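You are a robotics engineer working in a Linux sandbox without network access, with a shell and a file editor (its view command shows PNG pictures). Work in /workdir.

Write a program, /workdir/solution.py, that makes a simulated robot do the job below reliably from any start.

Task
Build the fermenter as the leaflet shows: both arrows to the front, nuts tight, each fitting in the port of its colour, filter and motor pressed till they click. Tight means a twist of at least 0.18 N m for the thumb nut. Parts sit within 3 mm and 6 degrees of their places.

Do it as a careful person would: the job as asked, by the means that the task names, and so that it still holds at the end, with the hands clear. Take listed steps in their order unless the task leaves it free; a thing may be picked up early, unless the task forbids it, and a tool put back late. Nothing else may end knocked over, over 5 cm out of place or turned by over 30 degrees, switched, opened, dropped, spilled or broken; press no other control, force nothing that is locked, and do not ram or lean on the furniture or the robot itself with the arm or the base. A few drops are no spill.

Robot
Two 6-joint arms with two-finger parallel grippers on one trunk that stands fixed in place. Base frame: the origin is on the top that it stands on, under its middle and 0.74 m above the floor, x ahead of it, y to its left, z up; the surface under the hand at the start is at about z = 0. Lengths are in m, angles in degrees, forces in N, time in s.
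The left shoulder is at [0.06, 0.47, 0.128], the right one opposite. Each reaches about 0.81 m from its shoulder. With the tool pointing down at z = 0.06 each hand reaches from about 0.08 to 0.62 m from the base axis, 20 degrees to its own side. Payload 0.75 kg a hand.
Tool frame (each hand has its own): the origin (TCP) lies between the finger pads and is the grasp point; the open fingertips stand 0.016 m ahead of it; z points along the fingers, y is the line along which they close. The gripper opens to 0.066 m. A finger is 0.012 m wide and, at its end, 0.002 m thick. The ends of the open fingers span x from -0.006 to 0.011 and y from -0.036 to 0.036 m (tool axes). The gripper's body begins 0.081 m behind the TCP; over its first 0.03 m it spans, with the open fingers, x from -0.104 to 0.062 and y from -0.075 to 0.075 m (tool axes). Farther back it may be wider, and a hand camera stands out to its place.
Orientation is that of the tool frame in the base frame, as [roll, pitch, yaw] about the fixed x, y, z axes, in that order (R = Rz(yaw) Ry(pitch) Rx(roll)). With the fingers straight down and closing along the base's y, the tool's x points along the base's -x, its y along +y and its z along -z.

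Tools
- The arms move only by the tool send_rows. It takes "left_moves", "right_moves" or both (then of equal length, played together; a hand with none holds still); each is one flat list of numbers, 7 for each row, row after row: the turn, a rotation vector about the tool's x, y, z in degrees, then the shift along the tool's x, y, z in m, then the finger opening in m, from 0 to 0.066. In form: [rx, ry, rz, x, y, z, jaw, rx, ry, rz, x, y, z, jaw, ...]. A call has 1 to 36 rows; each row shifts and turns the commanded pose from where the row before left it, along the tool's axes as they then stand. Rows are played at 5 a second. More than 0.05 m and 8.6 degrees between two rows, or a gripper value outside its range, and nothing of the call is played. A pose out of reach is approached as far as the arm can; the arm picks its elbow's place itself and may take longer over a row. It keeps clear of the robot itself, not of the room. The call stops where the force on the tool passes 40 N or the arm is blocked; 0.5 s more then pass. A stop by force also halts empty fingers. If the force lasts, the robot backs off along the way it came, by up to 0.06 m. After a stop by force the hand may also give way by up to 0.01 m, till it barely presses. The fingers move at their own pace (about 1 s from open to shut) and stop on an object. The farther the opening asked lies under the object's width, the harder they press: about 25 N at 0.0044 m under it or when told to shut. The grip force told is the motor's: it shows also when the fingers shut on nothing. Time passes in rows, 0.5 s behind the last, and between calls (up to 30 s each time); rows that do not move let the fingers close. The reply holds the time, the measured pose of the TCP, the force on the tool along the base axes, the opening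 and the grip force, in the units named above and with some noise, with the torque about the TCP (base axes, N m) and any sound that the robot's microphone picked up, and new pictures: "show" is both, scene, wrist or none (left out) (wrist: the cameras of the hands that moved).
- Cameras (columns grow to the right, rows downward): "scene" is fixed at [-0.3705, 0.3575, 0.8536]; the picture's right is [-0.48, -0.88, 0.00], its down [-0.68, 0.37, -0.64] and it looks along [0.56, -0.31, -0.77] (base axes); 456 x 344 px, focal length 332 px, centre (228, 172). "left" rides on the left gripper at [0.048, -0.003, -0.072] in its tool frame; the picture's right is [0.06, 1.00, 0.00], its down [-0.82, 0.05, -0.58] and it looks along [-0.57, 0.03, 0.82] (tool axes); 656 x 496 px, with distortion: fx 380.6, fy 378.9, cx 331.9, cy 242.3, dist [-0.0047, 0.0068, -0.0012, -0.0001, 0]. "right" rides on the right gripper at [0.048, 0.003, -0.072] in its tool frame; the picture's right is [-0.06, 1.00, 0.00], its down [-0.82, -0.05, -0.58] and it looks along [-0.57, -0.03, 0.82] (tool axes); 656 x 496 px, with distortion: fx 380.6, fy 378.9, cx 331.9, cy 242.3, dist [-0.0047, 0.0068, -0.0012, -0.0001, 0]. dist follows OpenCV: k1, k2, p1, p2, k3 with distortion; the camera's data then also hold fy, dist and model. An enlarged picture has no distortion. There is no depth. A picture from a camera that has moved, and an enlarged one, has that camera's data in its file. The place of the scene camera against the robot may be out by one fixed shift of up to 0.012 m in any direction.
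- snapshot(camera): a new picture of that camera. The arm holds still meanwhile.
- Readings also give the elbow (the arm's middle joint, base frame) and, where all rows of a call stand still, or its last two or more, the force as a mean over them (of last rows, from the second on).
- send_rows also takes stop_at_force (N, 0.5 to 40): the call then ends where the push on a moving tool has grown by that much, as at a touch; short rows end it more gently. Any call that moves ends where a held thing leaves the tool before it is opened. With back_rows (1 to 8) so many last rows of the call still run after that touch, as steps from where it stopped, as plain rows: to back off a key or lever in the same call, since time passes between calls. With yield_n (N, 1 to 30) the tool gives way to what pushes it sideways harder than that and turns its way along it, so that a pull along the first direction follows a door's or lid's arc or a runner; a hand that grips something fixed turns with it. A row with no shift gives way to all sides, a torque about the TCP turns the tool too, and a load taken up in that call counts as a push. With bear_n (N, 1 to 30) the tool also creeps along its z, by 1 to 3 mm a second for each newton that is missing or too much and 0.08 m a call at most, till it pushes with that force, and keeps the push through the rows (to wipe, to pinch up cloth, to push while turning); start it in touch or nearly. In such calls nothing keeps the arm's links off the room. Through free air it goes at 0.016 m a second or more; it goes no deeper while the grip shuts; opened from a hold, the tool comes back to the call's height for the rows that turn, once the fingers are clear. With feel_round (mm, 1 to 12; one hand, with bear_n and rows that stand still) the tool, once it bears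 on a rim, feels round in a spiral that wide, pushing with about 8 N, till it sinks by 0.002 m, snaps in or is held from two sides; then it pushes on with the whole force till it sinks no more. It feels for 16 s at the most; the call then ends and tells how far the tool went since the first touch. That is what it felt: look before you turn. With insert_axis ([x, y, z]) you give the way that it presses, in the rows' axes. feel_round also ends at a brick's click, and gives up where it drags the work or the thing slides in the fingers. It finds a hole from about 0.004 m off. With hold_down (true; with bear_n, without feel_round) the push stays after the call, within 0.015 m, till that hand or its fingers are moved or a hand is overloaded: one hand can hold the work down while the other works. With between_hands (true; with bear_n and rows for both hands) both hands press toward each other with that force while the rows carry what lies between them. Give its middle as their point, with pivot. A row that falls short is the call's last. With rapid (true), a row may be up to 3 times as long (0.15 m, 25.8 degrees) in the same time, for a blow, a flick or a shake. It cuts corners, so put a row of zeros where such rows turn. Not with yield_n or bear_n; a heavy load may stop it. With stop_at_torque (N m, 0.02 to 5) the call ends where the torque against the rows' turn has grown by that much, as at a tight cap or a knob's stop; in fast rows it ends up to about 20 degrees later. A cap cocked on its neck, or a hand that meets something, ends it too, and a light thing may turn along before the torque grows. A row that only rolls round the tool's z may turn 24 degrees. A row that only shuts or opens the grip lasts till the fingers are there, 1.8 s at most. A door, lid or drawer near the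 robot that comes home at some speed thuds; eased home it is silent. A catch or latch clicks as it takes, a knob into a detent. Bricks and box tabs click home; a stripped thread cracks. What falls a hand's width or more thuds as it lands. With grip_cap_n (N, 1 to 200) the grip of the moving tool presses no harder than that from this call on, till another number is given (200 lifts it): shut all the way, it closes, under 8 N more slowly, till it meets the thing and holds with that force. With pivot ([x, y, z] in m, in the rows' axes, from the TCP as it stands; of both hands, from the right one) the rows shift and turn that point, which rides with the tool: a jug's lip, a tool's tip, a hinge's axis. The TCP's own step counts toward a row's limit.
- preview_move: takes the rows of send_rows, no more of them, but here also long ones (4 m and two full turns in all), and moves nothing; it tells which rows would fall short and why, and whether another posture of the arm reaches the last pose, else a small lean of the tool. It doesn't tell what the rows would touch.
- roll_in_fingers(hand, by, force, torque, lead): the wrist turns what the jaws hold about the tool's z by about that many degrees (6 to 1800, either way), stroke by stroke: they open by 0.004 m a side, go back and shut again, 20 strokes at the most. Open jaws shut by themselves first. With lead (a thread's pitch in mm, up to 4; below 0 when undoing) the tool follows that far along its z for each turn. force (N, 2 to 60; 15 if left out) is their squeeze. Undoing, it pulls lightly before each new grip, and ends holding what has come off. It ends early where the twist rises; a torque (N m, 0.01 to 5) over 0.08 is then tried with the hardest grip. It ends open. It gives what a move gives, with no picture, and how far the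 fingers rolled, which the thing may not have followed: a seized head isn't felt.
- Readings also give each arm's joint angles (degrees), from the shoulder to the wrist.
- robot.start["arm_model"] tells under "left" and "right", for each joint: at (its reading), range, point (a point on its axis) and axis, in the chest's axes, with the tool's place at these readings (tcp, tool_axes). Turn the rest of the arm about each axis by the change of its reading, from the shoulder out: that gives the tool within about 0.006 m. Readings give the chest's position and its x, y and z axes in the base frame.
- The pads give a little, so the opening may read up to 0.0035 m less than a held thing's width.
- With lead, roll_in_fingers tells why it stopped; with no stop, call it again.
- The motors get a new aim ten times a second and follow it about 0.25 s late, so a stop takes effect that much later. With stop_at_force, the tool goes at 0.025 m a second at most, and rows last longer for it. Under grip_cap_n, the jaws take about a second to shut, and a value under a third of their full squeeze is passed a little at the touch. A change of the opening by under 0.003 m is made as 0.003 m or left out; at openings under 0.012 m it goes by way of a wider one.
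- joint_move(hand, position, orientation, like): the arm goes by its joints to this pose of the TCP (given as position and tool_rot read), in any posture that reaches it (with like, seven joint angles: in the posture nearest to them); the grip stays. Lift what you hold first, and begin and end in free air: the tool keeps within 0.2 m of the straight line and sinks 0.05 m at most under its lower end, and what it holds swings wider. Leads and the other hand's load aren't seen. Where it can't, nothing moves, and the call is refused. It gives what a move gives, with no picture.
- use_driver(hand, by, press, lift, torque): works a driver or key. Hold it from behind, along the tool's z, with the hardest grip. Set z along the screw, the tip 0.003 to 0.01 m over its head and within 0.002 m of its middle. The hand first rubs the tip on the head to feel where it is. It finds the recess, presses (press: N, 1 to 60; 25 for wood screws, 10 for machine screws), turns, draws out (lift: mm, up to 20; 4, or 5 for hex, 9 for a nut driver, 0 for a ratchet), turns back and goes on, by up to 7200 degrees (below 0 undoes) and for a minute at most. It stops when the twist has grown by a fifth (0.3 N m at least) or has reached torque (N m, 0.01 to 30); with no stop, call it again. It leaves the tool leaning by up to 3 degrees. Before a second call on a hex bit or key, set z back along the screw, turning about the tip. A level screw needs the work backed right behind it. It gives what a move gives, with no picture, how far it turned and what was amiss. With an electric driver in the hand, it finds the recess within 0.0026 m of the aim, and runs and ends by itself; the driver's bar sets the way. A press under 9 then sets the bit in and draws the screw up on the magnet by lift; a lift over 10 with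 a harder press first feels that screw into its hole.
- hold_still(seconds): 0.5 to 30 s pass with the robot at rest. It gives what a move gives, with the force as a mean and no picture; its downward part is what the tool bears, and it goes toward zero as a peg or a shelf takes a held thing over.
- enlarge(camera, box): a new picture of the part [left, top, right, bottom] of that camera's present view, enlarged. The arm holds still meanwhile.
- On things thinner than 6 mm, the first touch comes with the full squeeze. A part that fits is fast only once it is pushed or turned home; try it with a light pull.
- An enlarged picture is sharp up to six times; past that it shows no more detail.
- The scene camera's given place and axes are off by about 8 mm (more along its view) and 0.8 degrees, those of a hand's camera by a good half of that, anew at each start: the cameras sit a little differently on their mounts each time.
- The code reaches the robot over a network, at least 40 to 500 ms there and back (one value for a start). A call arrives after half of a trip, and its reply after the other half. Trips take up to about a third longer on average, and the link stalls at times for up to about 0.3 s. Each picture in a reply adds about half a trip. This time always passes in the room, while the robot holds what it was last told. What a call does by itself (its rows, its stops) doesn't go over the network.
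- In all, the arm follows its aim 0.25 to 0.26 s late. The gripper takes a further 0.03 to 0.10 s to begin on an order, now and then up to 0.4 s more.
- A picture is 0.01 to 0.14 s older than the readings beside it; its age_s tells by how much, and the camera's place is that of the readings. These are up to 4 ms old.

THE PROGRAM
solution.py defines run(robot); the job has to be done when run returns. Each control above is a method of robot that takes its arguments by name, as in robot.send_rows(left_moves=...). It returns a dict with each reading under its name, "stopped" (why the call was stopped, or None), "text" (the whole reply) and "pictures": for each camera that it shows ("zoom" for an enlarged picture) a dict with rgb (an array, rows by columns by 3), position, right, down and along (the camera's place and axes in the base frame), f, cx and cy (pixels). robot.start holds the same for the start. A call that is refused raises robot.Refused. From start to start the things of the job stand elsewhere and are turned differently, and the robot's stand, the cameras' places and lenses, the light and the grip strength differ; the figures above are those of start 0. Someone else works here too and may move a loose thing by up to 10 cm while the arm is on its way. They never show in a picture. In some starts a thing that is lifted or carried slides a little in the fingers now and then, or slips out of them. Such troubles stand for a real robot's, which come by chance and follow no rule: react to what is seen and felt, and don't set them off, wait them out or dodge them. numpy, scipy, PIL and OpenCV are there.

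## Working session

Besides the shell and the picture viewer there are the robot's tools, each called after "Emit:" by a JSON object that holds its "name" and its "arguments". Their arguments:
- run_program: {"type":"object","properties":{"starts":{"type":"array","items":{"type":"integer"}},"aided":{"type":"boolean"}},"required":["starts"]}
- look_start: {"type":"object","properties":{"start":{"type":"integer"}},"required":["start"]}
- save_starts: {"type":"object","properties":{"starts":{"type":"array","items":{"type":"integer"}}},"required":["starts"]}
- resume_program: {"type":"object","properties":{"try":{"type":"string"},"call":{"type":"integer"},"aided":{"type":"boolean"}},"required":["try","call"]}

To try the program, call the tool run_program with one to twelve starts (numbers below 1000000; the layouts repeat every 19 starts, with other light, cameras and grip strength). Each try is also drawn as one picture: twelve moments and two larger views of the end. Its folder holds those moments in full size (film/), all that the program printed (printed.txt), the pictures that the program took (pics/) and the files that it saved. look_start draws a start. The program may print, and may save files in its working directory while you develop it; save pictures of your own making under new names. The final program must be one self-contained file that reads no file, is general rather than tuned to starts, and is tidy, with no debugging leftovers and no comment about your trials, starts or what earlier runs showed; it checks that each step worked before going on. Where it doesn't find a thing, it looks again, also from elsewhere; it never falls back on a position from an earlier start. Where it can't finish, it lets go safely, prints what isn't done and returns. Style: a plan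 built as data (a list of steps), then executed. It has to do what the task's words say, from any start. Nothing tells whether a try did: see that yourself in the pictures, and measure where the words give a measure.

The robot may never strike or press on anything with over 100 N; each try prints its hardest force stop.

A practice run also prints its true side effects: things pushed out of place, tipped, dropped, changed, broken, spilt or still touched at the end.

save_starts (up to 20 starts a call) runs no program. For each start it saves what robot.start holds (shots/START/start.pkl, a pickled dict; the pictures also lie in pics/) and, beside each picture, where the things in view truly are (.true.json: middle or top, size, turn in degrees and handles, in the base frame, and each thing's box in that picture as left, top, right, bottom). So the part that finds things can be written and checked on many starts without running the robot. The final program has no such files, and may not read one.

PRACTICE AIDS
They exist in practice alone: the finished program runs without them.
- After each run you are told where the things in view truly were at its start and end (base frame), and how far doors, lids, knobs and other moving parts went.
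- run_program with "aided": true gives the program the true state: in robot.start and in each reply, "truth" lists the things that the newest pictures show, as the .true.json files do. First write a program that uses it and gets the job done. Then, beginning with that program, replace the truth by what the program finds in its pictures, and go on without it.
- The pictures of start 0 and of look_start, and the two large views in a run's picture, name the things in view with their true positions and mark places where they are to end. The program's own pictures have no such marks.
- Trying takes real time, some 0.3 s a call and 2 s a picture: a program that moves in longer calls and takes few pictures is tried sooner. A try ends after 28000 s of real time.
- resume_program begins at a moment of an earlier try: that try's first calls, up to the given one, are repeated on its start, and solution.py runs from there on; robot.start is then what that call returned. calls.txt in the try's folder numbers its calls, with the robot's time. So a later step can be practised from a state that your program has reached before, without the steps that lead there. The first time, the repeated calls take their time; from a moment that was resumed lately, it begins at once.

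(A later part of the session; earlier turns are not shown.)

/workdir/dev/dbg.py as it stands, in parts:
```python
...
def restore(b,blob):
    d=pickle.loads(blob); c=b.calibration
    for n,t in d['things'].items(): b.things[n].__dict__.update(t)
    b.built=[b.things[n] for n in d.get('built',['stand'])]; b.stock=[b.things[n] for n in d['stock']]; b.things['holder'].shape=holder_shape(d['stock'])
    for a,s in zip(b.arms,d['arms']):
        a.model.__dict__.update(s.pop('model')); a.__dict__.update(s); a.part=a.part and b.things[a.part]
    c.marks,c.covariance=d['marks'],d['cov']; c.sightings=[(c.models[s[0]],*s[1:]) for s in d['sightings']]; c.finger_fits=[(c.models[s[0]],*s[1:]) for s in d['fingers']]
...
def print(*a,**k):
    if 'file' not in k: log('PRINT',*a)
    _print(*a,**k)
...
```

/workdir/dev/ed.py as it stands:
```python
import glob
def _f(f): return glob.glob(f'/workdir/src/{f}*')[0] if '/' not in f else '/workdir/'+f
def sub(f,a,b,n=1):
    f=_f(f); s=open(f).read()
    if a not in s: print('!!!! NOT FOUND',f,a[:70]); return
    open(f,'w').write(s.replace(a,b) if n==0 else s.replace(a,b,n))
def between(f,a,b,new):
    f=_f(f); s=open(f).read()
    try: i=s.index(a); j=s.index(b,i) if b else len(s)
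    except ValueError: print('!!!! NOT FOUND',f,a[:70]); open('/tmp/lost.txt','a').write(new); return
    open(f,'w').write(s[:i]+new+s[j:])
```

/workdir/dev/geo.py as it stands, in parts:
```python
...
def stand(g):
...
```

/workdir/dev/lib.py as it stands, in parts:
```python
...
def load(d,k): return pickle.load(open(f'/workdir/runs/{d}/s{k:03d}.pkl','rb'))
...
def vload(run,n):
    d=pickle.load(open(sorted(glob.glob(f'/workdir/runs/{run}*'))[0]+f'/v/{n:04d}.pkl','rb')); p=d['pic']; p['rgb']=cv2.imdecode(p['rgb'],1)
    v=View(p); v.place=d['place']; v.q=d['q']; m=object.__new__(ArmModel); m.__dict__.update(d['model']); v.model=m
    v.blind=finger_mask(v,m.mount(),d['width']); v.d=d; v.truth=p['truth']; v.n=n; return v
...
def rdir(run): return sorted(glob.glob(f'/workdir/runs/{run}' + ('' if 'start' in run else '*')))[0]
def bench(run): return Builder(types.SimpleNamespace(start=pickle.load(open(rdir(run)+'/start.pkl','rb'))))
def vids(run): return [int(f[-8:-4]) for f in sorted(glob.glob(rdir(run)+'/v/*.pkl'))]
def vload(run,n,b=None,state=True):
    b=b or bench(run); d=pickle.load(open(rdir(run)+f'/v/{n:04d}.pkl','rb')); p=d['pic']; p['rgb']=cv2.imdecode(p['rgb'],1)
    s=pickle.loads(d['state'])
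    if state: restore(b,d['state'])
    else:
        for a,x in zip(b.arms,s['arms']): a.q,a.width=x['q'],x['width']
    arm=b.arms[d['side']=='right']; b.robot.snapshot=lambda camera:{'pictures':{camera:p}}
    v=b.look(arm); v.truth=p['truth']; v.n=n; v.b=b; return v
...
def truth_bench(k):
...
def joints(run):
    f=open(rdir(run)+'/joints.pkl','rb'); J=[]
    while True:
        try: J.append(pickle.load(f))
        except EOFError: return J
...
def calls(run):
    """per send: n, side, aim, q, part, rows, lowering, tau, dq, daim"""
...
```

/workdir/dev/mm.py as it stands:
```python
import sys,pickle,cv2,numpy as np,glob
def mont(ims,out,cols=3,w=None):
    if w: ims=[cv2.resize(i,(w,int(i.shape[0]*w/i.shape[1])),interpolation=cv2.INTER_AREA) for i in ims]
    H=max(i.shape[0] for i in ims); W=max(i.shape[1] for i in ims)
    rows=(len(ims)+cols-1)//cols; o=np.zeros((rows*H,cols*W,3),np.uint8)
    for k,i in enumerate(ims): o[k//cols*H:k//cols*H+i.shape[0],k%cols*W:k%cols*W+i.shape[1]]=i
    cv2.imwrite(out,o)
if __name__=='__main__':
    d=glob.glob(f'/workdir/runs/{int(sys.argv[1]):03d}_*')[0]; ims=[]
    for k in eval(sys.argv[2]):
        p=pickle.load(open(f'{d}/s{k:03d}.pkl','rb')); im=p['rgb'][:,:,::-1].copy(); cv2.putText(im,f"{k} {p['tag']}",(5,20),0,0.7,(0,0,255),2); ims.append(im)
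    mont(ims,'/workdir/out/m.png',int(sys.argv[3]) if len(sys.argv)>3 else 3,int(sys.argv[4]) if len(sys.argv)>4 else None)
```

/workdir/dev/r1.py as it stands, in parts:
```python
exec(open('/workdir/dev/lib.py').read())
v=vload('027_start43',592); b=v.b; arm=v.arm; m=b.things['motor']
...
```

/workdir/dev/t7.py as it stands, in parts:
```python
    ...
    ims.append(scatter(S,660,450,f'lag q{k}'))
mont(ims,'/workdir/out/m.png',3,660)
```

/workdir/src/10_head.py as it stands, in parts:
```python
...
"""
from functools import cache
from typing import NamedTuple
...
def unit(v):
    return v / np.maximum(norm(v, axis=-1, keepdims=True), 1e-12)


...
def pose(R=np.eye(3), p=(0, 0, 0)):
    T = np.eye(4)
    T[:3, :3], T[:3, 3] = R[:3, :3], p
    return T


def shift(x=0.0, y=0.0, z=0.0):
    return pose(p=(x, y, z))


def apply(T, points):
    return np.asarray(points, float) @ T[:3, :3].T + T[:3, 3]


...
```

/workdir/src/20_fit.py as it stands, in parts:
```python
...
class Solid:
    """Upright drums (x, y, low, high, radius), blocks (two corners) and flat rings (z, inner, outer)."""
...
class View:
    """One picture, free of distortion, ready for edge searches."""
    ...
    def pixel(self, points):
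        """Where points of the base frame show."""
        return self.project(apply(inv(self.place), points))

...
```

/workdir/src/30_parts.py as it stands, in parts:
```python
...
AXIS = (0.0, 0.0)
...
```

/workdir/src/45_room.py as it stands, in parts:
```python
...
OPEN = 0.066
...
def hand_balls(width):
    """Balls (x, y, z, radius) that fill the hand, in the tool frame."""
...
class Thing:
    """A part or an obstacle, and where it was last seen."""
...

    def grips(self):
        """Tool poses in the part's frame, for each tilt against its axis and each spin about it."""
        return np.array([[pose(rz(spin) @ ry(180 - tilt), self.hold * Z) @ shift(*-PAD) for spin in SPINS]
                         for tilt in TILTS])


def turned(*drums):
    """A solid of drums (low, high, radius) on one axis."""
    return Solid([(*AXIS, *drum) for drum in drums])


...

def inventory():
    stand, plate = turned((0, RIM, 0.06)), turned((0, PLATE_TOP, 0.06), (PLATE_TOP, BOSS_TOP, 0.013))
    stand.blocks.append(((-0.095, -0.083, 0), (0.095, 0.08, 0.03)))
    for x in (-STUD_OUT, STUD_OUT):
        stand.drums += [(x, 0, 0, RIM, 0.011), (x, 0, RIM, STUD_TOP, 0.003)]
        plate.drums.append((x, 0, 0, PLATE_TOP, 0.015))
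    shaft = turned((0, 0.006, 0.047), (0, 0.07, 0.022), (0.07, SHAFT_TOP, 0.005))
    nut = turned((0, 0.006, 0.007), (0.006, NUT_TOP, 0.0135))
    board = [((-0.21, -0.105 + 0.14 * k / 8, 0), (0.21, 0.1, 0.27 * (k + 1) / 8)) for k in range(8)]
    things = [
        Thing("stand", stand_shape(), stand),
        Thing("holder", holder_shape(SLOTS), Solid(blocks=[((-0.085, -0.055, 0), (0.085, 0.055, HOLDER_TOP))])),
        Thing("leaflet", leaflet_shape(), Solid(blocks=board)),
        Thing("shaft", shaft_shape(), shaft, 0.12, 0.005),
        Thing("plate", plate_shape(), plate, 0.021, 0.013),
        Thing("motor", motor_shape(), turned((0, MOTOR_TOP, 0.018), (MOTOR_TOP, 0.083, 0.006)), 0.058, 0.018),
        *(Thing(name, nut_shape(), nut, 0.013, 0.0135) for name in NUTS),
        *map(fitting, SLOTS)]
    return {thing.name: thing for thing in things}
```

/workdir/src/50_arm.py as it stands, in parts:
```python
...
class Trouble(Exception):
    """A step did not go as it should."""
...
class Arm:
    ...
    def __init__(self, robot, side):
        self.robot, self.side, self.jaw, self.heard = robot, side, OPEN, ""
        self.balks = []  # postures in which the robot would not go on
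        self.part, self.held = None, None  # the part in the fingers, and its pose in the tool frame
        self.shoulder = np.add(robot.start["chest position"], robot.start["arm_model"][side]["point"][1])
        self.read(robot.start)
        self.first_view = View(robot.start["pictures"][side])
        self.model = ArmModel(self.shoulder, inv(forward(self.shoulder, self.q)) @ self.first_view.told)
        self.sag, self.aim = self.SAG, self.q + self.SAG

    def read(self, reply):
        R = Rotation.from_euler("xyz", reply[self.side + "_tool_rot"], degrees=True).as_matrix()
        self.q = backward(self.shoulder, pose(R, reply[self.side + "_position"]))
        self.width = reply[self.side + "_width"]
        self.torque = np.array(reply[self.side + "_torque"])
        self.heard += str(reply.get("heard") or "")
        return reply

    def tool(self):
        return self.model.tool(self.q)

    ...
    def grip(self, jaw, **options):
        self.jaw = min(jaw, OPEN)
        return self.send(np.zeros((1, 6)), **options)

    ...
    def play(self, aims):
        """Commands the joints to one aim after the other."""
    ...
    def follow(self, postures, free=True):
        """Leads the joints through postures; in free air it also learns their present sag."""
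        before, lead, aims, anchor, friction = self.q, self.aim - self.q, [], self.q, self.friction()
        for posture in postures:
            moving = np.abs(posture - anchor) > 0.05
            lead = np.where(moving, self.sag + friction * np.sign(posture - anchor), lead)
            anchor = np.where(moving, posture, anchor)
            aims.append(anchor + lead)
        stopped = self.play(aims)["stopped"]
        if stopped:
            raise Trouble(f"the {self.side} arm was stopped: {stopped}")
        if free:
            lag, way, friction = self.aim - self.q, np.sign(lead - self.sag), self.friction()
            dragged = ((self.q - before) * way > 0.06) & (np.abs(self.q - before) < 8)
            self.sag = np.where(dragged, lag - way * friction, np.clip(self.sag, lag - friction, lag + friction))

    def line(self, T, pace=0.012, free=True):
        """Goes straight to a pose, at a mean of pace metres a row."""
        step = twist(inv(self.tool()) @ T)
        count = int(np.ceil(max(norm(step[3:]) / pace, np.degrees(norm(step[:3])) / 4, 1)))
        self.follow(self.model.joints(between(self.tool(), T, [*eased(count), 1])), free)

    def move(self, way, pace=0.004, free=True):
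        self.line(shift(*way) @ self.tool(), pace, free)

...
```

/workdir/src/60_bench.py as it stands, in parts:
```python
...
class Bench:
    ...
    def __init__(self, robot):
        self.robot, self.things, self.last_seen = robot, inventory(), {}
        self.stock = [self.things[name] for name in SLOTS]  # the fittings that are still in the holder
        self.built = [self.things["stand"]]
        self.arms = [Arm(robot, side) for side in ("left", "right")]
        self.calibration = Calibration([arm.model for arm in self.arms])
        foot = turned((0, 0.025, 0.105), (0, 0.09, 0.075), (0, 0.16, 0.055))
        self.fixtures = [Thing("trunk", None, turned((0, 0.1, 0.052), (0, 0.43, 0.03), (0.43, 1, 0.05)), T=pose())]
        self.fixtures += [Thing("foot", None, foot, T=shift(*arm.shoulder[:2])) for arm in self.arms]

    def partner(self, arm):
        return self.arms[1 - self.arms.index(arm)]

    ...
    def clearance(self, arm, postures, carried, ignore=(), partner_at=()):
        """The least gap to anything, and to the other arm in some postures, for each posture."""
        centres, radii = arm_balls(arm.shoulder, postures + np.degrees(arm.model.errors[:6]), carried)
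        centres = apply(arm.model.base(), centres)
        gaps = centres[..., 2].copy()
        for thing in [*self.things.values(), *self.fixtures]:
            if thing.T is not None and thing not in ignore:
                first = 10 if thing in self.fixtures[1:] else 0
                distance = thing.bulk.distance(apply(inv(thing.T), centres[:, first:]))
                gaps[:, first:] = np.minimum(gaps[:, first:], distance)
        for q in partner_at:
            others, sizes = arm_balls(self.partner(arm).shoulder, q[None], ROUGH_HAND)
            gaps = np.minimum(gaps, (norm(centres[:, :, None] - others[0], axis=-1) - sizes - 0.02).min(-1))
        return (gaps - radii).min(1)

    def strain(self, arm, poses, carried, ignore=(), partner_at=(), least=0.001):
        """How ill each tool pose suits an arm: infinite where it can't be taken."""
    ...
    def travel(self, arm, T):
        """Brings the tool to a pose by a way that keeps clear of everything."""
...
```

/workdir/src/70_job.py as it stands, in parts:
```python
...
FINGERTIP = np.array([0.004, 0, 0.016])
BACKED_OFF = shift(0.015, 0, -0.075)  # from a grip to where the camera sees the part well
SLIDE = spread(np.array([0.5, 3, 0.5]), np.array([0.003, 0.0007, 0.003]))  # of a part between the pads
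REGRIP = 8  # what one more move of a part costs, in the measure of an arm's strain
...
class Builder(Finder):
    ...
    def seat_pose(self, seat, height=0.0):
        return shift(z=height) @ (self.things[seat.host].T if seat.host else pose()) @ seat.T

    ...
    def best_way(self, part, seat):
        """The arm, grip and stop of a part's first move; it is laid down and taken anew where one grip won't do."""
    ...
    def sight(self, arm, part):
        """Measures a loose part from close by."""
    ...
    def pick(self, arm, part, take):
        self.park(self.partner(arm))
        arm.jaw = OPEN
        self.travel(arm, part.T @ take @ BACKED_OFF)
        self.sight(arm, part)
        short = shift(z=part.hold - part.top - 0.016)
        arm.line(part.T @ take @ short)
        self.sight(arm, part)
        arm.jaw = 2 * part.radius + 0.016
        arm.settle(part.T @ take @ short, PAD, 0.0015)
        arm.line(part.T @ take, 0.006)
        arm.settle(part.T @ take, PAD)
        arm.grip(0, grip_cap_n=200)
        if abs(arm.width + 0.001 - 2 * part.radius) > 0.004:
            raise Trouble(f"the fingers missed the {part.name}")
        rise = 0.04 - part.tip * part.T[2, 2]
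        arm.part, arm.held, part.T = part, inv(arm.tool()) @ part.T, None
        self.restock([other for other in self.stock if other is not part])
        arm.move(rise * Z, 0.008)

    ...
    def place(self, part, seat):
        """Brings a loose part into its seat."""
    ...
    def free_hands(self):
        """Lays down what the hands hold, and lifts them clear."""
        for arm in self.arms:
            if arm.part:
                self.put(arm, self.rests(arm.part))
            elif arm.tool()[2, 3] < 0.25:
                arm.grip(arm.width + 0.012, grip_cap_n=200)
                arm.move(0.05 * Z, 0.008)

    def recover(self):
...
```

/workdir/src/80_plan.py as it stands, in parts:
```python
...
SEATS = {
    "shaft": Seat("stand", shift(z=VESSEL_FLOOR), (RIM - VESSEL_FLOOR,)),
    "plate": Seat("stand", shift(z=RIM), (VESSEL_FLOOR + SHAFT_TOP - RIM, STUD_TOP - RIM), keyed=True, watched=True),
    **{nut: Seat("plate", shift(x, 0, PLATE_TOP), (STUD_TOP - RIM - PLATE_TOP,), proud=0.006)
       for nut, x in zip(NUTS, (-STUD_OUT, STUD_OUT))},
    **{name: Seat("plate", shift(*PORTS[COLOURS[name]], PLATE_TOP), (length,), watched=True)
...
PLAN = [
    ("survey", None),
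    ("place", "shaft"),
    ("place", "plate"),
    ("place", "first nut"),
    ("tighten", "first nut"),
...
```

```bash
cd /workdir && for r in 37 58 60 61; do echo == $r; grep -h "locate" runs/034_start$r/log.txt | grep -v "plate\|stand\|holder" | cut -c1-260; done; python dev/brief.py 034 "survey" 300 | grep -o "==.*start[0-9]*\|lea(.*sec([^)]*)"
```

```text
== 37
18   locate leaflet  3:148/165 5:239/262 7:75/91 9:21/21 12:40/228 14:114/124 16:91/92 18:20/20 p[442.8 263.7  -3.2] ax[-0.  0.] yaw-90.3 mark None ERR[ 7.8 -0.3 -1.2] true[0.435, 0.264, 0.133] y-89 t0
18   locate shaft  3:37/87 5:113/151 7:136/151 14:24/96 16:8/22 p[241.1 169.3  -0.6] ax[-0. -0.] yaw-0.2 mark None ERR[ 4.1 -0.7 -0.6] true[0.237, 0.17, 0.073] y-19 t0
18   locate motor  7:87/167 9:66/166 14:106/158 16:130/165 18:128/165 p[  29.7 -179.3   18. ] ax[-33.9 -46.2] yaw143.8 mark None ERR[-0.8  1.2  0. ] true[0.006, -0.214, 0.018] y-126 t90
18   locate first nut  3:107/134 5:66/82 7:70/77 9:72/76 16:59/111 18:66/75 p[567.2 573.8   5.2] ax[38.5  5.5] yaw8.2 mark None ERR[331.  288.6   2.5] true[0.242, 0.286, 0.009] y-148 t0
18   locate second nut  3:69/77 5:66/82 7:70/77 9:72/76 16:59/111 18:66/75 p[247.  284.9   0.5] ax[-0. -0.] yaw0.1 mark None ERR[ 5.  -1.1  0.1] true[0.242, 0.286, 0.009] y-148 t0
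== 58
18   locate leaflet  3:93/93 5:214/244 7:117/128 9:44/87 12:12/12 14:138/149 16:123/141 18:38/78 p[499.2 167.6  -1.8] ax[-0.  0.] yaw-84.4 mark None ERR[8.2 3.6 0.2] true[0.491, 0.164, 0.133] y-85 t0
18   locate shaft  3:38/104 5:141/151 7:137/151 9:38/86 12:14/60 14:31/97 16:60/71 p[283.4 177.1  -1.4] ax[ 0. -0.] yaw-0.2 mark None ERR[ 5.4  1.1 -1.4] true[0.278, 0.176, 0.073] y-12 t0
18   locate motor  7:83/165 9:83/166 14:73/105 16:124/177 18:109/175 p[  28.  -293.5   17.5] ax[18.8 54.1] yaw-19.1 mark None ERR[ 6.6 -0.3 -0.5] true[0.035, -0.254, 0.018] y71 t90
18   locate first nut  3:103/134 5:72/87 7:55/82 9:68/77 16:71/77 18:73/77 p[184.4 295.7  -0.2] ax[ 0. -0.] yaw-0.0 mark None ERR[ 4.4  0.7 -0.6] true[0.18, 0.295, 0.009] y129 t0
18   locate second nut  3:103/134 5:72/87 7:46/84 9:41/106 16:28/35 18:35/39 p[563.4 585.5   3.3] ax[38.7 -3.7] yaw-5.7 mark None ERR[419.2 238.    0.6] true[0.15, 0.347, 0.009] y-88 t0
== 60
18   locate leaflet  3:85/85 5:214/236 7:120/131 9:14/14 12:37/144 14:118/128 16:71/84 18:24/25 p[503.4 179.2  -4.4] ax[-0. -0.] yaw-89.4 mark None ERR[ 1.4  2.2 -2.4] true[0.502, 0.177, 0.133] y-88 t0
18   locate shaft  3:52/151 5:85/108 7:124/153 14:123/152 16:135/153 p[318.3   2.3  -0.7] ax[-0.  0.] yaw0.3 mark None ERR[-0.7  2.3 -0.7] true[0.319, 0.0, 0.073] y88 t0
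18   locate motor  3:38/163 5:36/141 7:84/109 9:110/148 12:47/70 14:90/125 16:100/162 18:101/159 p[  50.7 -205.1   17. ] ax[54.1 19. ] yaw109.3 mark None ERR[-5.2  3.7 -1. ] true[0.095, -0.195, 0.018] y20 t90
18   locate first nut  3:69/77 5:70/80 7:73/77 9:74/76 14:35/52 16:66/76 18:74/134 p[236.6 252.3   0.1] ax[-0.  0.] yaw0.1 mark None ERR[ 2.6  2.3 -0.3] true[0.234, 0.25, 0.009] y66 t0
18   locate second nut  3:97/134 5:67/77 7:66/76 9:33/39 14:35/52 16:66/76 18:74/134 p[562.6 561.9   5.7] ax[34.3 18.3] yaw28.0 mark None ERR[333.8 314.7   3. ] true[0.234, 0.25, 0.009] y66 t0
== 61
18   locate leaflet  3:86/86 5:210/235 7:113/134 14:50/63 16:143/161 18:40/87 p[463.4 152.4  -3.6] ax[-0. -0.] yaw-103.8 mark None ERR[ 5.4 -1.6 -1.6] true[0.458, 0.154, 0.133] y-104 t0
18   locate shaft  3:88/173 5:128/170 7:120/130 12:10/33 14:20/92 16:1/30 p[233.9 381.1  -0.8] ax[-0. -0.] yaw0.0 mark None ERR[-1.1  2.1 -0.8] true[0.235, 0.379, 0.073] y-152 t0
18   locate motor  3:14/39 7:123/139 9:120/165 14:106/165 16:83/144 18:136/174 p[ -18.2 -207.8   16.8] ax[42.4 38.5] yaw132.2 mark None ERR[ 3.5 -1.9 -1.2] true[0.009, -0.178, 0.018] y41 t90
18   locate first nut  3:66/76 5:67/77 7:67/77 9:68/77 16:69/76 18:70/76 p[ 90.9 281.4  -0.3] ax[0. 0.] yaw0.0 mark None ERR[-0.1  2.4 -0.7] true[0.091, 0.279, 0.009] y98 t0
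18   locate second nut  3:66/76 5:67/77 7:67/77 9:68/77 16:52/68 18:62/65 p[218.7 213.1  -0.5] ax[0. 0.] yaw-0.3 mark None ERR[ 0.7  4.1 -0.9] true[0.218, 0.209, 0.009] y161 t0
== 034_start37
lea(8,0,-1) sha(4,-1,-1) mot(-1,1,0) fir(331,289,2) sec(5,-1,0)
== 034_start38
lea(-1,4,0) sha(-2,0,-1) mot(0,-3,-1) fir(-4,5,-1) sec(-5,1,0)
== 034_start45
lea(7,6,-1) sha(7,5,-1) mot(8,3,-1) fir(1,5,0) sec(4,4,0)
== 034_start58
lea(8,4,0) sha(5,1,-1) mot(7,0,0) fir(4,1,-1) sec(419,238,1)
== 034_start59
lea(0,0,-1) sha(-4,3,-1) mot(-7,1,-2) fir(-5,4,0) sec(-3,2,0)
== 034_start60
lea(1,2,-2) sha(-1,2,-1) mot(-5,4,-1) fir(3,2,0) sec(334,315,3)
== 034_start61
lea(5,-2,-2) sha(-1,2,-1) mot(4,-2,-1) fir(0,2,-1) sec(1,4,-1)
== 034_start63
lea(2,5,-1) sha(-1,1,-1) mot(3,-2,-1) fir(-5,4,0) sec(-3,0,0)
== 034_start65
lea(-1,8,0) sha(-4,3,-1) mot(2,4,-1) fir(-4,4,0) sec(-5,4,0)
== 034_start66
lea(2,2,-1) sha(-2,0,-2) mot(-1,1,0) fir(-1,2,0) sec(0,2,-1)
== 034_start67
lea(4,4,-1) sha(1,2,-1) mot(2,-4,-1) fir(-1,2,0) sec(-1,1,0)
== 034_start68
lea(7,4,-1) sha(4,1,0) mot(6,0,0) fir(5,7,-1) sec(0,-5,-1)
```

View /workdir/runs/034_start61/film.png

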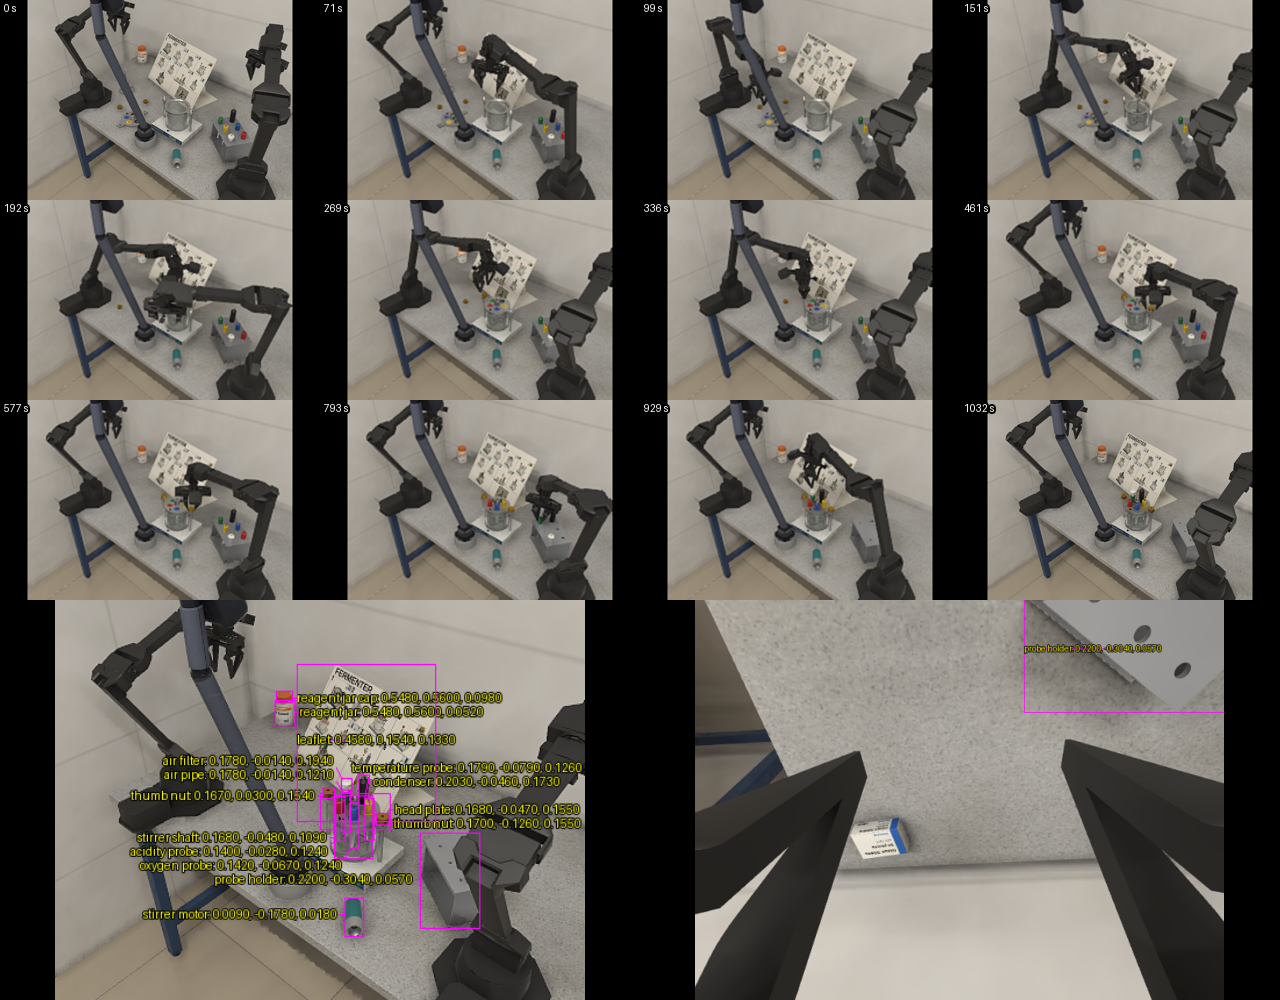

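```bash
cd /workdir && cat > /tmp/a.py <<'E'
exec(open('/workdir/dev/lib.py').read())
ims=[]
for r in ('034_start61','034_start38'):
    s=pickle.load(open(rdir(r)+'/start.pkl','rb')); v=View(s['pictures']['scene'])
    im=cv2.resize(v.rgb[:,:,::-1],None,fx=2,fy=2,interpolation=cv2.INTER_CUBIC)
    for x in np.arange(-0.3,0.01,0.05):
        a,b=(v.pixel([(x,0,0.0),(x,0,0.7)])*2+.5).astype(int); cv2.line(im,a,b,(0,255,255) if abs(x*10-round(x*10))<.01 else (0,120,120),1)
    for z in np.arange(0,0.71,0.1):
        a,b=(v.pixel([(-0.3,0,z),(0,0,z)])*2+.5).astype(int); cv2.line(im,a,b,(0,255,255),1); cv2.putText(im,f'{z:.1f}',b,0,0.5,(0,0,255),1)
    ims.append(im); print(v.place[:3,3])
cv2.imwrite('out/m.png',np.hstack(ims))
print({k:s['arm_model']['left'][k] for k in ('range','at')})
E
python /tmp/a.py
```

```text
[-0.5991 -0.6465  0.9005]
[-0.6585 -1.6229  1.335 ]
{'range': [[-175.0, 175.0], [-104.0, 70.0], [0.0, 0.0], [2.0, 178.0], [-175.0, 175.0], [-105.0, 126.0], [-175.0, 175.0]], 'at': [-0.14, -3.6, 0.0, 87.79, 0.0, 96.69, -0.15]}
```

View /workdir/out/m.png

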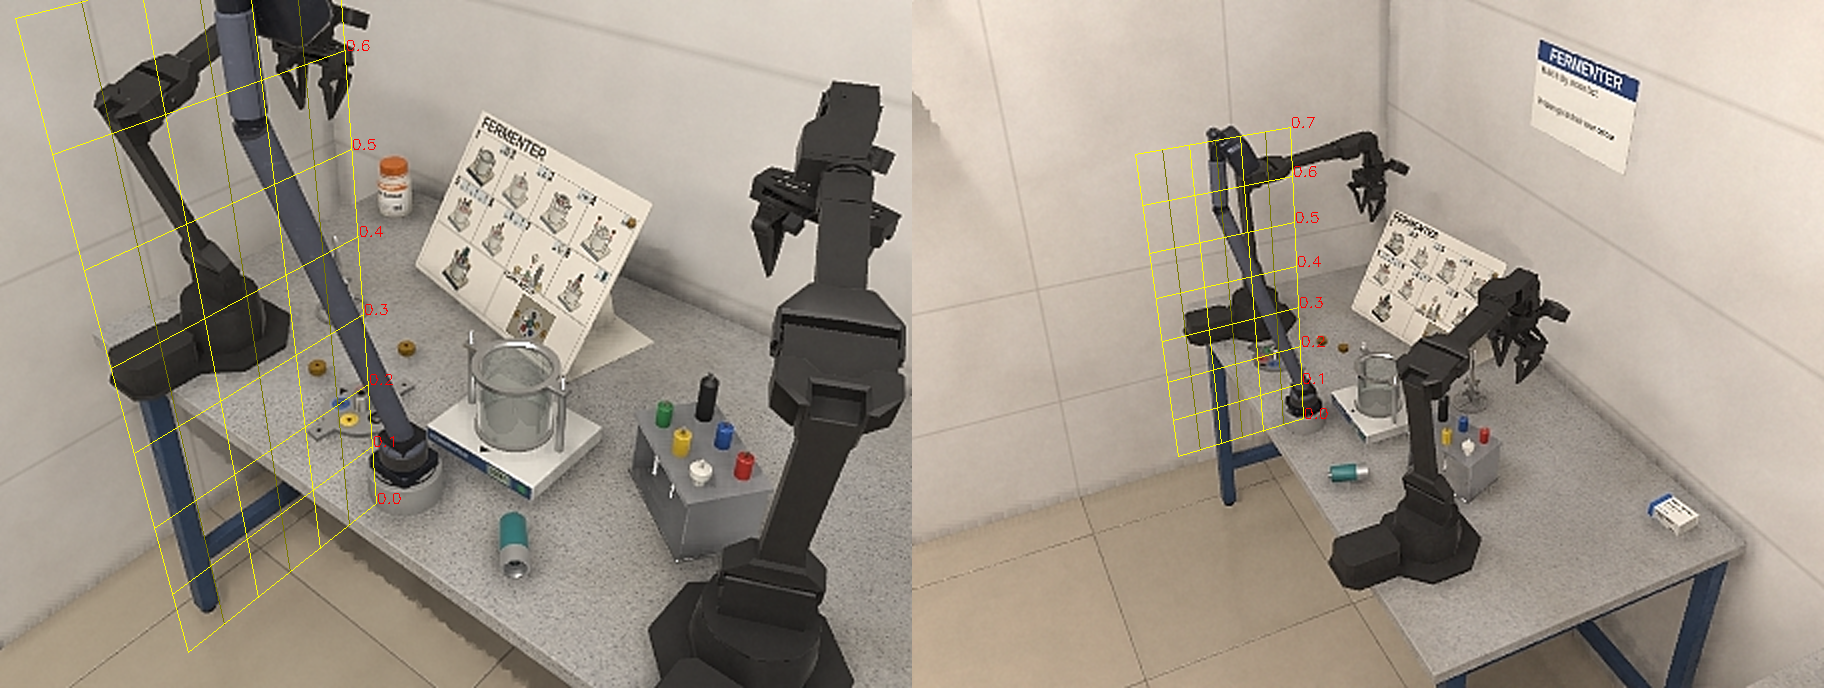

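```bash
cd /workdir && cat > /tmp/a.py <<'E'
exec(open('/workdir/dev/lib.py').read())
ims=[]
for r in ('034_start61','034_start38','034_start65','027_start34'):
    b=bench(r); n,blob=pickle.load(open(rdir(r)+'/state/place_shaft.pkl','rb')); restore(b,blob)
    for k in (9,18,3):
        v=vload(r,k,b,False); im=v.rgb[:,:,::-1].copy()
        a=np.radians(np.arange(0,361,10))
        def poly(P,c):
            if (apply(inv(v.place),P)[:,2]>0.03).all(): cv2.polylines(im,[v.pixel(P).astype(np.int32)],False,c,1)
        for z,rad,x in ((0,.052,0),(0.04,.052,0),(0.1,.03,0),(0.2,.02,-0.03),(0.3,.02,-0.06)): poly(np.c_[x+rad*np.cos(a),rad*np.sin(a),z+0*a],(0,255,255))
        for x in (0.5,0.55,0.6,0.65): poly(np.array([(x,0.1,0),(x,0.8,0)]),(0,0,255))
        for y in (0.6,0.7,0.8): poly(np.array([(0.3,y,0),(0.65,y,0)]),(255,0,0))
        ims.append(cv2.resize(im,None,fx=.7,fy=.7))
cv2.imwrite('out/m.png',np.vstack([np.hstack(ims[i:i+3]) for i in range(0,12,3)]))
E
python /tmp/a.py
```

```text
(no output)
```

View /workdir/out/m.png

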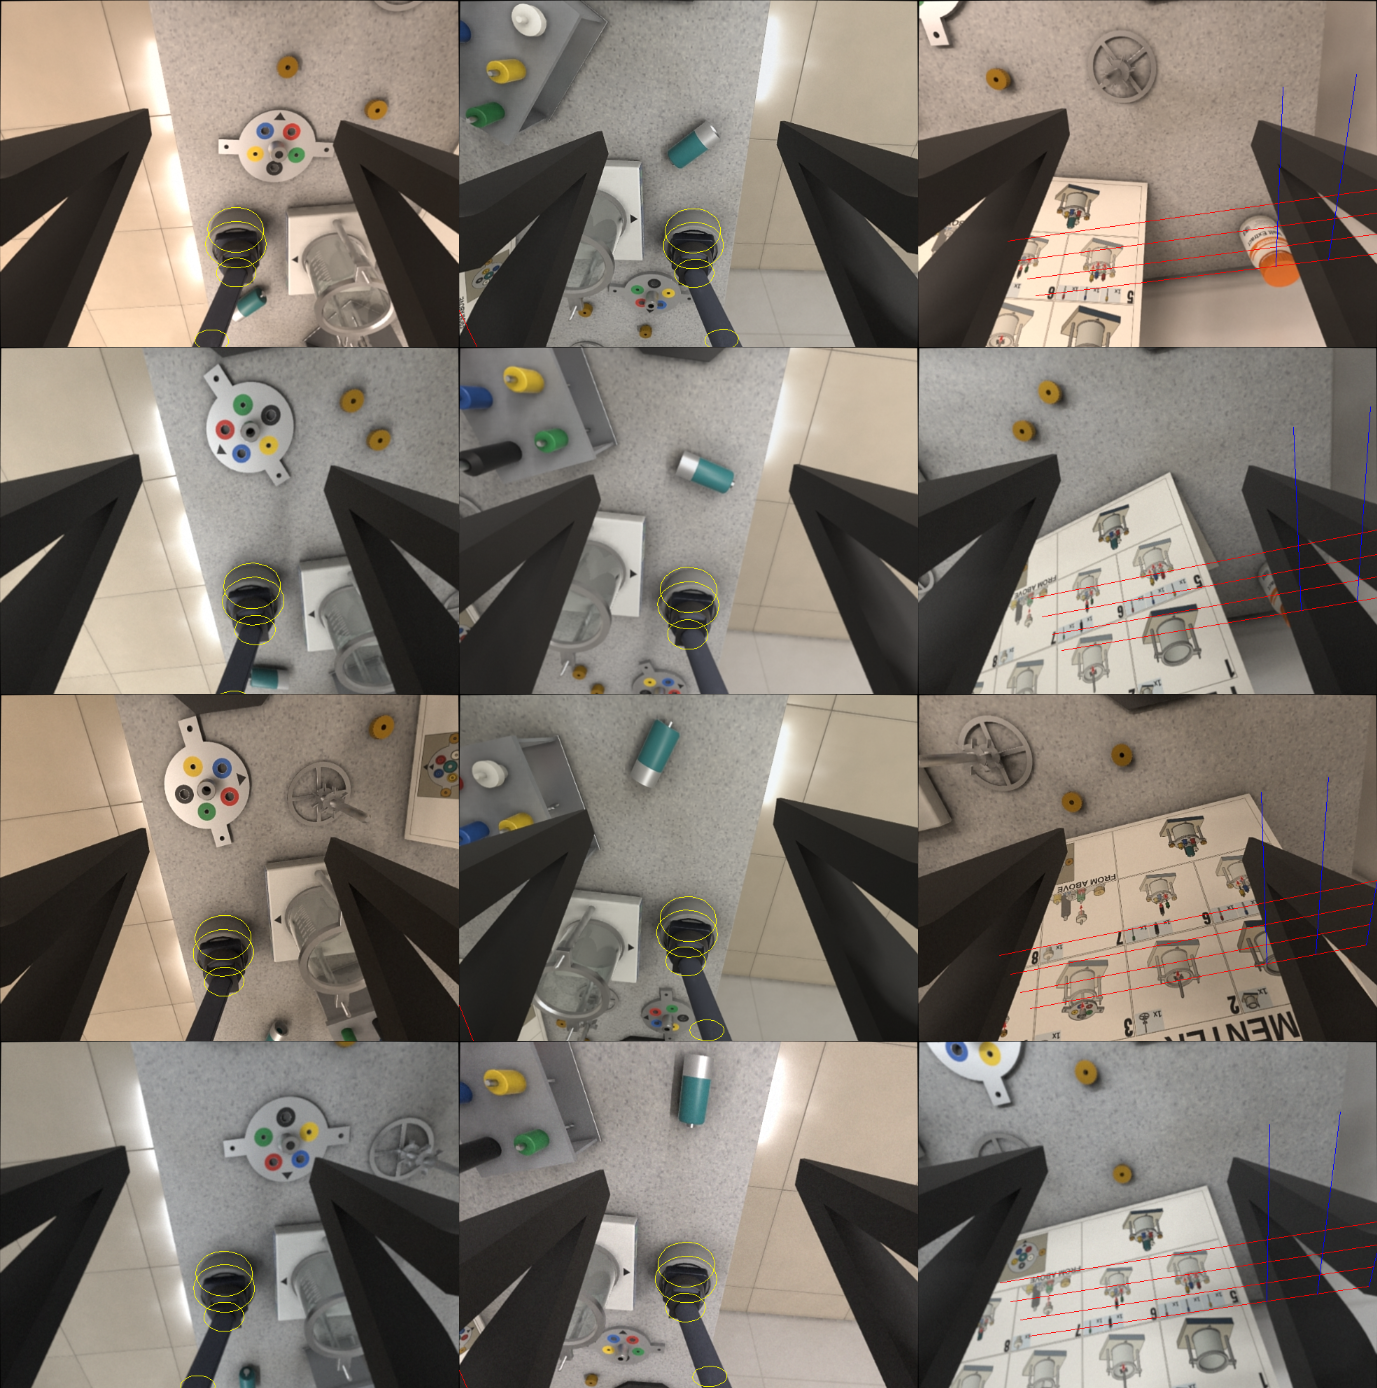

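```bash
cd /workdir && cat > /tmp/a.py <<'E'
exec(open('/workdir/dev/lib.py').read())
rows=[];H=hand_balls(OPEN); a=np.array([0,0,0.08]); d=unit(np.array([-0.3,0,1]))
for dd in sorted(glob.glob('/workdir/runs/02[3-7]*')+glob.glob('/workdir/runs/03[34]*')):
    for l in open(dd+'/calls.log'):
        m=re.search(r"'position': \[(.*?)\], 'tool_rot': \[(.*?)\]",l)
        if m:
            p=np.array(eval(m[1]))
            if np.hypot(*p[:2])>0.2: continue
            T=pose(Rotation.from_euler('xyz',eval(m[2]),degrees=True).as_matrix(),p)
            c=apply(T,H[:,:3])-a; g=norm(np.cross(c,d),axis=1)-H[:,3]
            rows.append((round(g.min(),3),H[np.argmin(g)].round(3).tolist(),dd[-11:],l.split()[0],m[1],'reach' in l))
for r in sorted(rows)[:12]: print(r)
E
python /tmp/a.py
```

```text
(np.float64(0.011), [-0.095, 0.0, -0.119, 0.03], '027_start35', '429', '-0.1106, 0.0527, 0.2654', False)
(np.float64(0.011), [-0.095, 0.0, -0.119, 0.03], '027_start40', '461', '-0.1174, 0.0527, 0.2815', False)
(np.float64(0.014), [-0.027, -0.06, -0.093, 0.018], '023_start28', '507', '-0.0874, 0.0724, 0.308', True)
(np.float64(0.017), [-0.027, -0.06, -0.093, 0.018], '027_start34', '441', '-0.0915, 0.0811, 0.3269', True)
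(np.float64(0.019), [-0.095, 0.0, -0.119, 0.03], '023_start22', '447', '-0.1092, 0.0662, 0.2637', False)
(np.float64(0.023), [-0.095, 0.0, -0.119, 0.03], '023_start30', '400', '-0.1159, 0.0652, 0.2799', False)
(np.float64(0.026), [-0.095, 0.0, -0.119, 0.03], '023_start28', '383', '-0.1112, 0.0642, 0.2742', False)
(np.float64(0.027), [-0.095, 0.0, -0.119, 0.03], '027_start33', '400', '-0.1051, 0.0664, 0.2803', False)
(np.float64(0.029), [-0.027, 0.06, -0.093, 0.018], '027_start34', '575', '-0.0972, -0.0854, 0.2999', False)
(np.float64(0.031), [-0.027, -0.06, -0.093, 0.018], '023_start28', '570', '-0.0795, 0.0838, 0.293', False)
(np.float64(0.034), [-0.027, 0.06, -0.093, 0.018], '034_start63', '75', '-0.0989, -0.0969, 0.2743', False)
(np.float64(0.036), [-0.027, -0.06, -0.093, 0.018], '023_start27', '508', '-0.0461, 0.106, 0.2685', False)
```

```bash
cd /workdir && cp -r src src_old4 && python - <<'E'
exec(open('/workdir/dev/ed.py').read())
between('60','        foot = turned((0, 0.025','\n    def partner','''        self.fixtures = fixtures([arm.shoulder for arm in self.arms])
''')
sub('60','first = 10 if thing in self.fixtures[1:] else 0','first = 10 if thing.name == "foot" else 0')
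sub('45','def inventory():','''def fixtures(shoulders):
    """The robot's trunk and feet, and the bounds of the bench, along which other people's things stand."""
    trunk = Solid([(*AXIS, 0, 0.1, 0.052)] + [(0.016 - 0.3 * z, 0, z, z + 0.05, 0.03) for z in np.arange(0.1, 0.6, 0.05)])
    foot = turned((0, 0.025, 0.105), (0, 0.09, 0.075), (0, 0.16, 0.055))
    bounds = Solid(blocks=[((0.6, -1, 0), (1, 1, 1)), ((0.51, -1, 0), (1, 1, 0.11)),
                           ((-1, 0.66, 0), (1, 1, 1)), ((-1, -1, 0), (1, -0.66, 1))])
    return [Thing("trunk", None, trunk, T=pose()), Thing("bounds", None, bounds, T=pose()),
            *(Thing("foot", None, foot, T=shift(*shoulder[:2])) for shoulder in shoulders)]


def inventory():''')
sub('50','''        if stopped:
            raise Trouble(f"the {self.side} arm was stopped: {stopped}")
''','''        if stopped:
            self.balks.append(self.q)
            passed = np.argmin(norm(postures - self.q, axis=1))
            self.play(np.linspace(self.q, (postures[passed - 3] if passed > 2 else before) + self.sag, 8))
            raise Trouble(f"the {self.side} arm was {stopped}")
''')
sub('70','''        self.travel(arm, part.T @ take @ BACKED_OFF)
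        self.sight(arm, part)
        short = shift(z=part.hold - part.top - 0.016)
''','''        short = part.short()
        looks = np.array([shift(z=up) @ part.T @ take @ shift(0.015, 0, -back)
                          for back, up in ((0.075, 0), (0.055, 0), (0.04, 0.03), (0, 0.07))])
        fine = np.isfinite(self.strain(arm, looks, hand_balls(OPEN), least=0.005))
        self.travel(arm, looks[fine][0] if fine.any() else part.T @ take @ short)
        self.sight(arm, part)
''')
sub('70','BACKED_OFF = shift(0.015, 0, -0.075)  # from a grip to where the camera sees the part well\n','')
sub('45','''    def grips(self):''','''    def short(self):
        """The way from a grip back to where the fingers are clear of the part."""
        return shift(z=self.hold - self.top - 0.016)

    def grips(self):''')
sub('70','''            elif arm.tool()[2, 3] < 0.25:
                arm.grip(arm.width + 0.012, grip_cap_n=200)
                arm.move(0.05 * Z, 0.008)''','''            elif arm.tool()[2, 3] < 0.25:
                arm.grip(arm.width + 0.012, grip_cap_n=200)
                with suppress(Trouble):
                    arm.move(0.05 * Z, 0.008)''')
sub('10','from functools','from contextlib import suppress\nfrom functools')
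E
cat > dev/p3.py <<'E'
exec(open('/workdir/dev/lib.py').read())
order=[n for s,n in PLAN if s=='place']
for k in eval(sys.argv[1]):
    b=truth_bench(k); s=f'{k:2d}'
    for n in order:
        part,seat=b.things[n],SEATS[n]
        for hop in range(4):
            try: arm,take,stop=b.best_way(part,seat)
            except Trouble: s+=' FAIL'; break
            G=part.T@take
            looks=np.array([shift(z=up)@G@shift(0.015,0,-back) for back,up in ((0.075, 0), (0.055, 0), (0.04, 0.03), (0, 0.07))]+[G@part.short()])
            q=arm.model.joints(looks); g=b.clearance(arm,q,hand_balls(OPEN),[part]); ok=np.isfinite(b.strain(arm,looks,hand_balls(OPEN),least=0.005))
            g2=b.clearance(arm,q[-1:],hand_balls(2*part.radius+0.016),[part])
            if not ok[0] or g[-1]<0.003: s+=f' {n[:3]}{b.total:.0f}'+''.join('+' if o else '-' for o in ok)+str((np.r_[g,g2]*1000).round().astype(int).tolist()).replace(' ','')
            part.T=b.seat_pose(stop)
            if stop is seat: break
        part.T=b.seat_pose(seat)
    print(s,flush=True)
E
(python dev/p3.py "range(0,19,2)" > /tmp/o1 & python dev/p3.py "range(1,19,2)" > /tmp/o2; wait); sort -n /tmp/o1 /tmp/o2
```

```text
 0 pla13---++[29,41,34,37,40,40]
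 1 fil12----+[63,62,63,63,43,43]
 2 mot25-++++[-2,9,15,32,20,20]
 3 mot24--++-[-12,-17,8,37,-4,-4]
 4 sha14---++[67,63,67,69,66,66] mot27---++[-20,-13,-6,12,6,6]
 5 mot24---+-[-15,-7,1,22,4,4]
 6
 7
 8
 9
10 mot31+-++-[5,-12,5,13,-3,-3]
11 mot24--++-[-12,-17,8,37,-4,-4]
12
13 pla13-----[58,53,58,59,40,40] mot25++++-[7,17,24,43,1,1]
14
15
16
17
18
```

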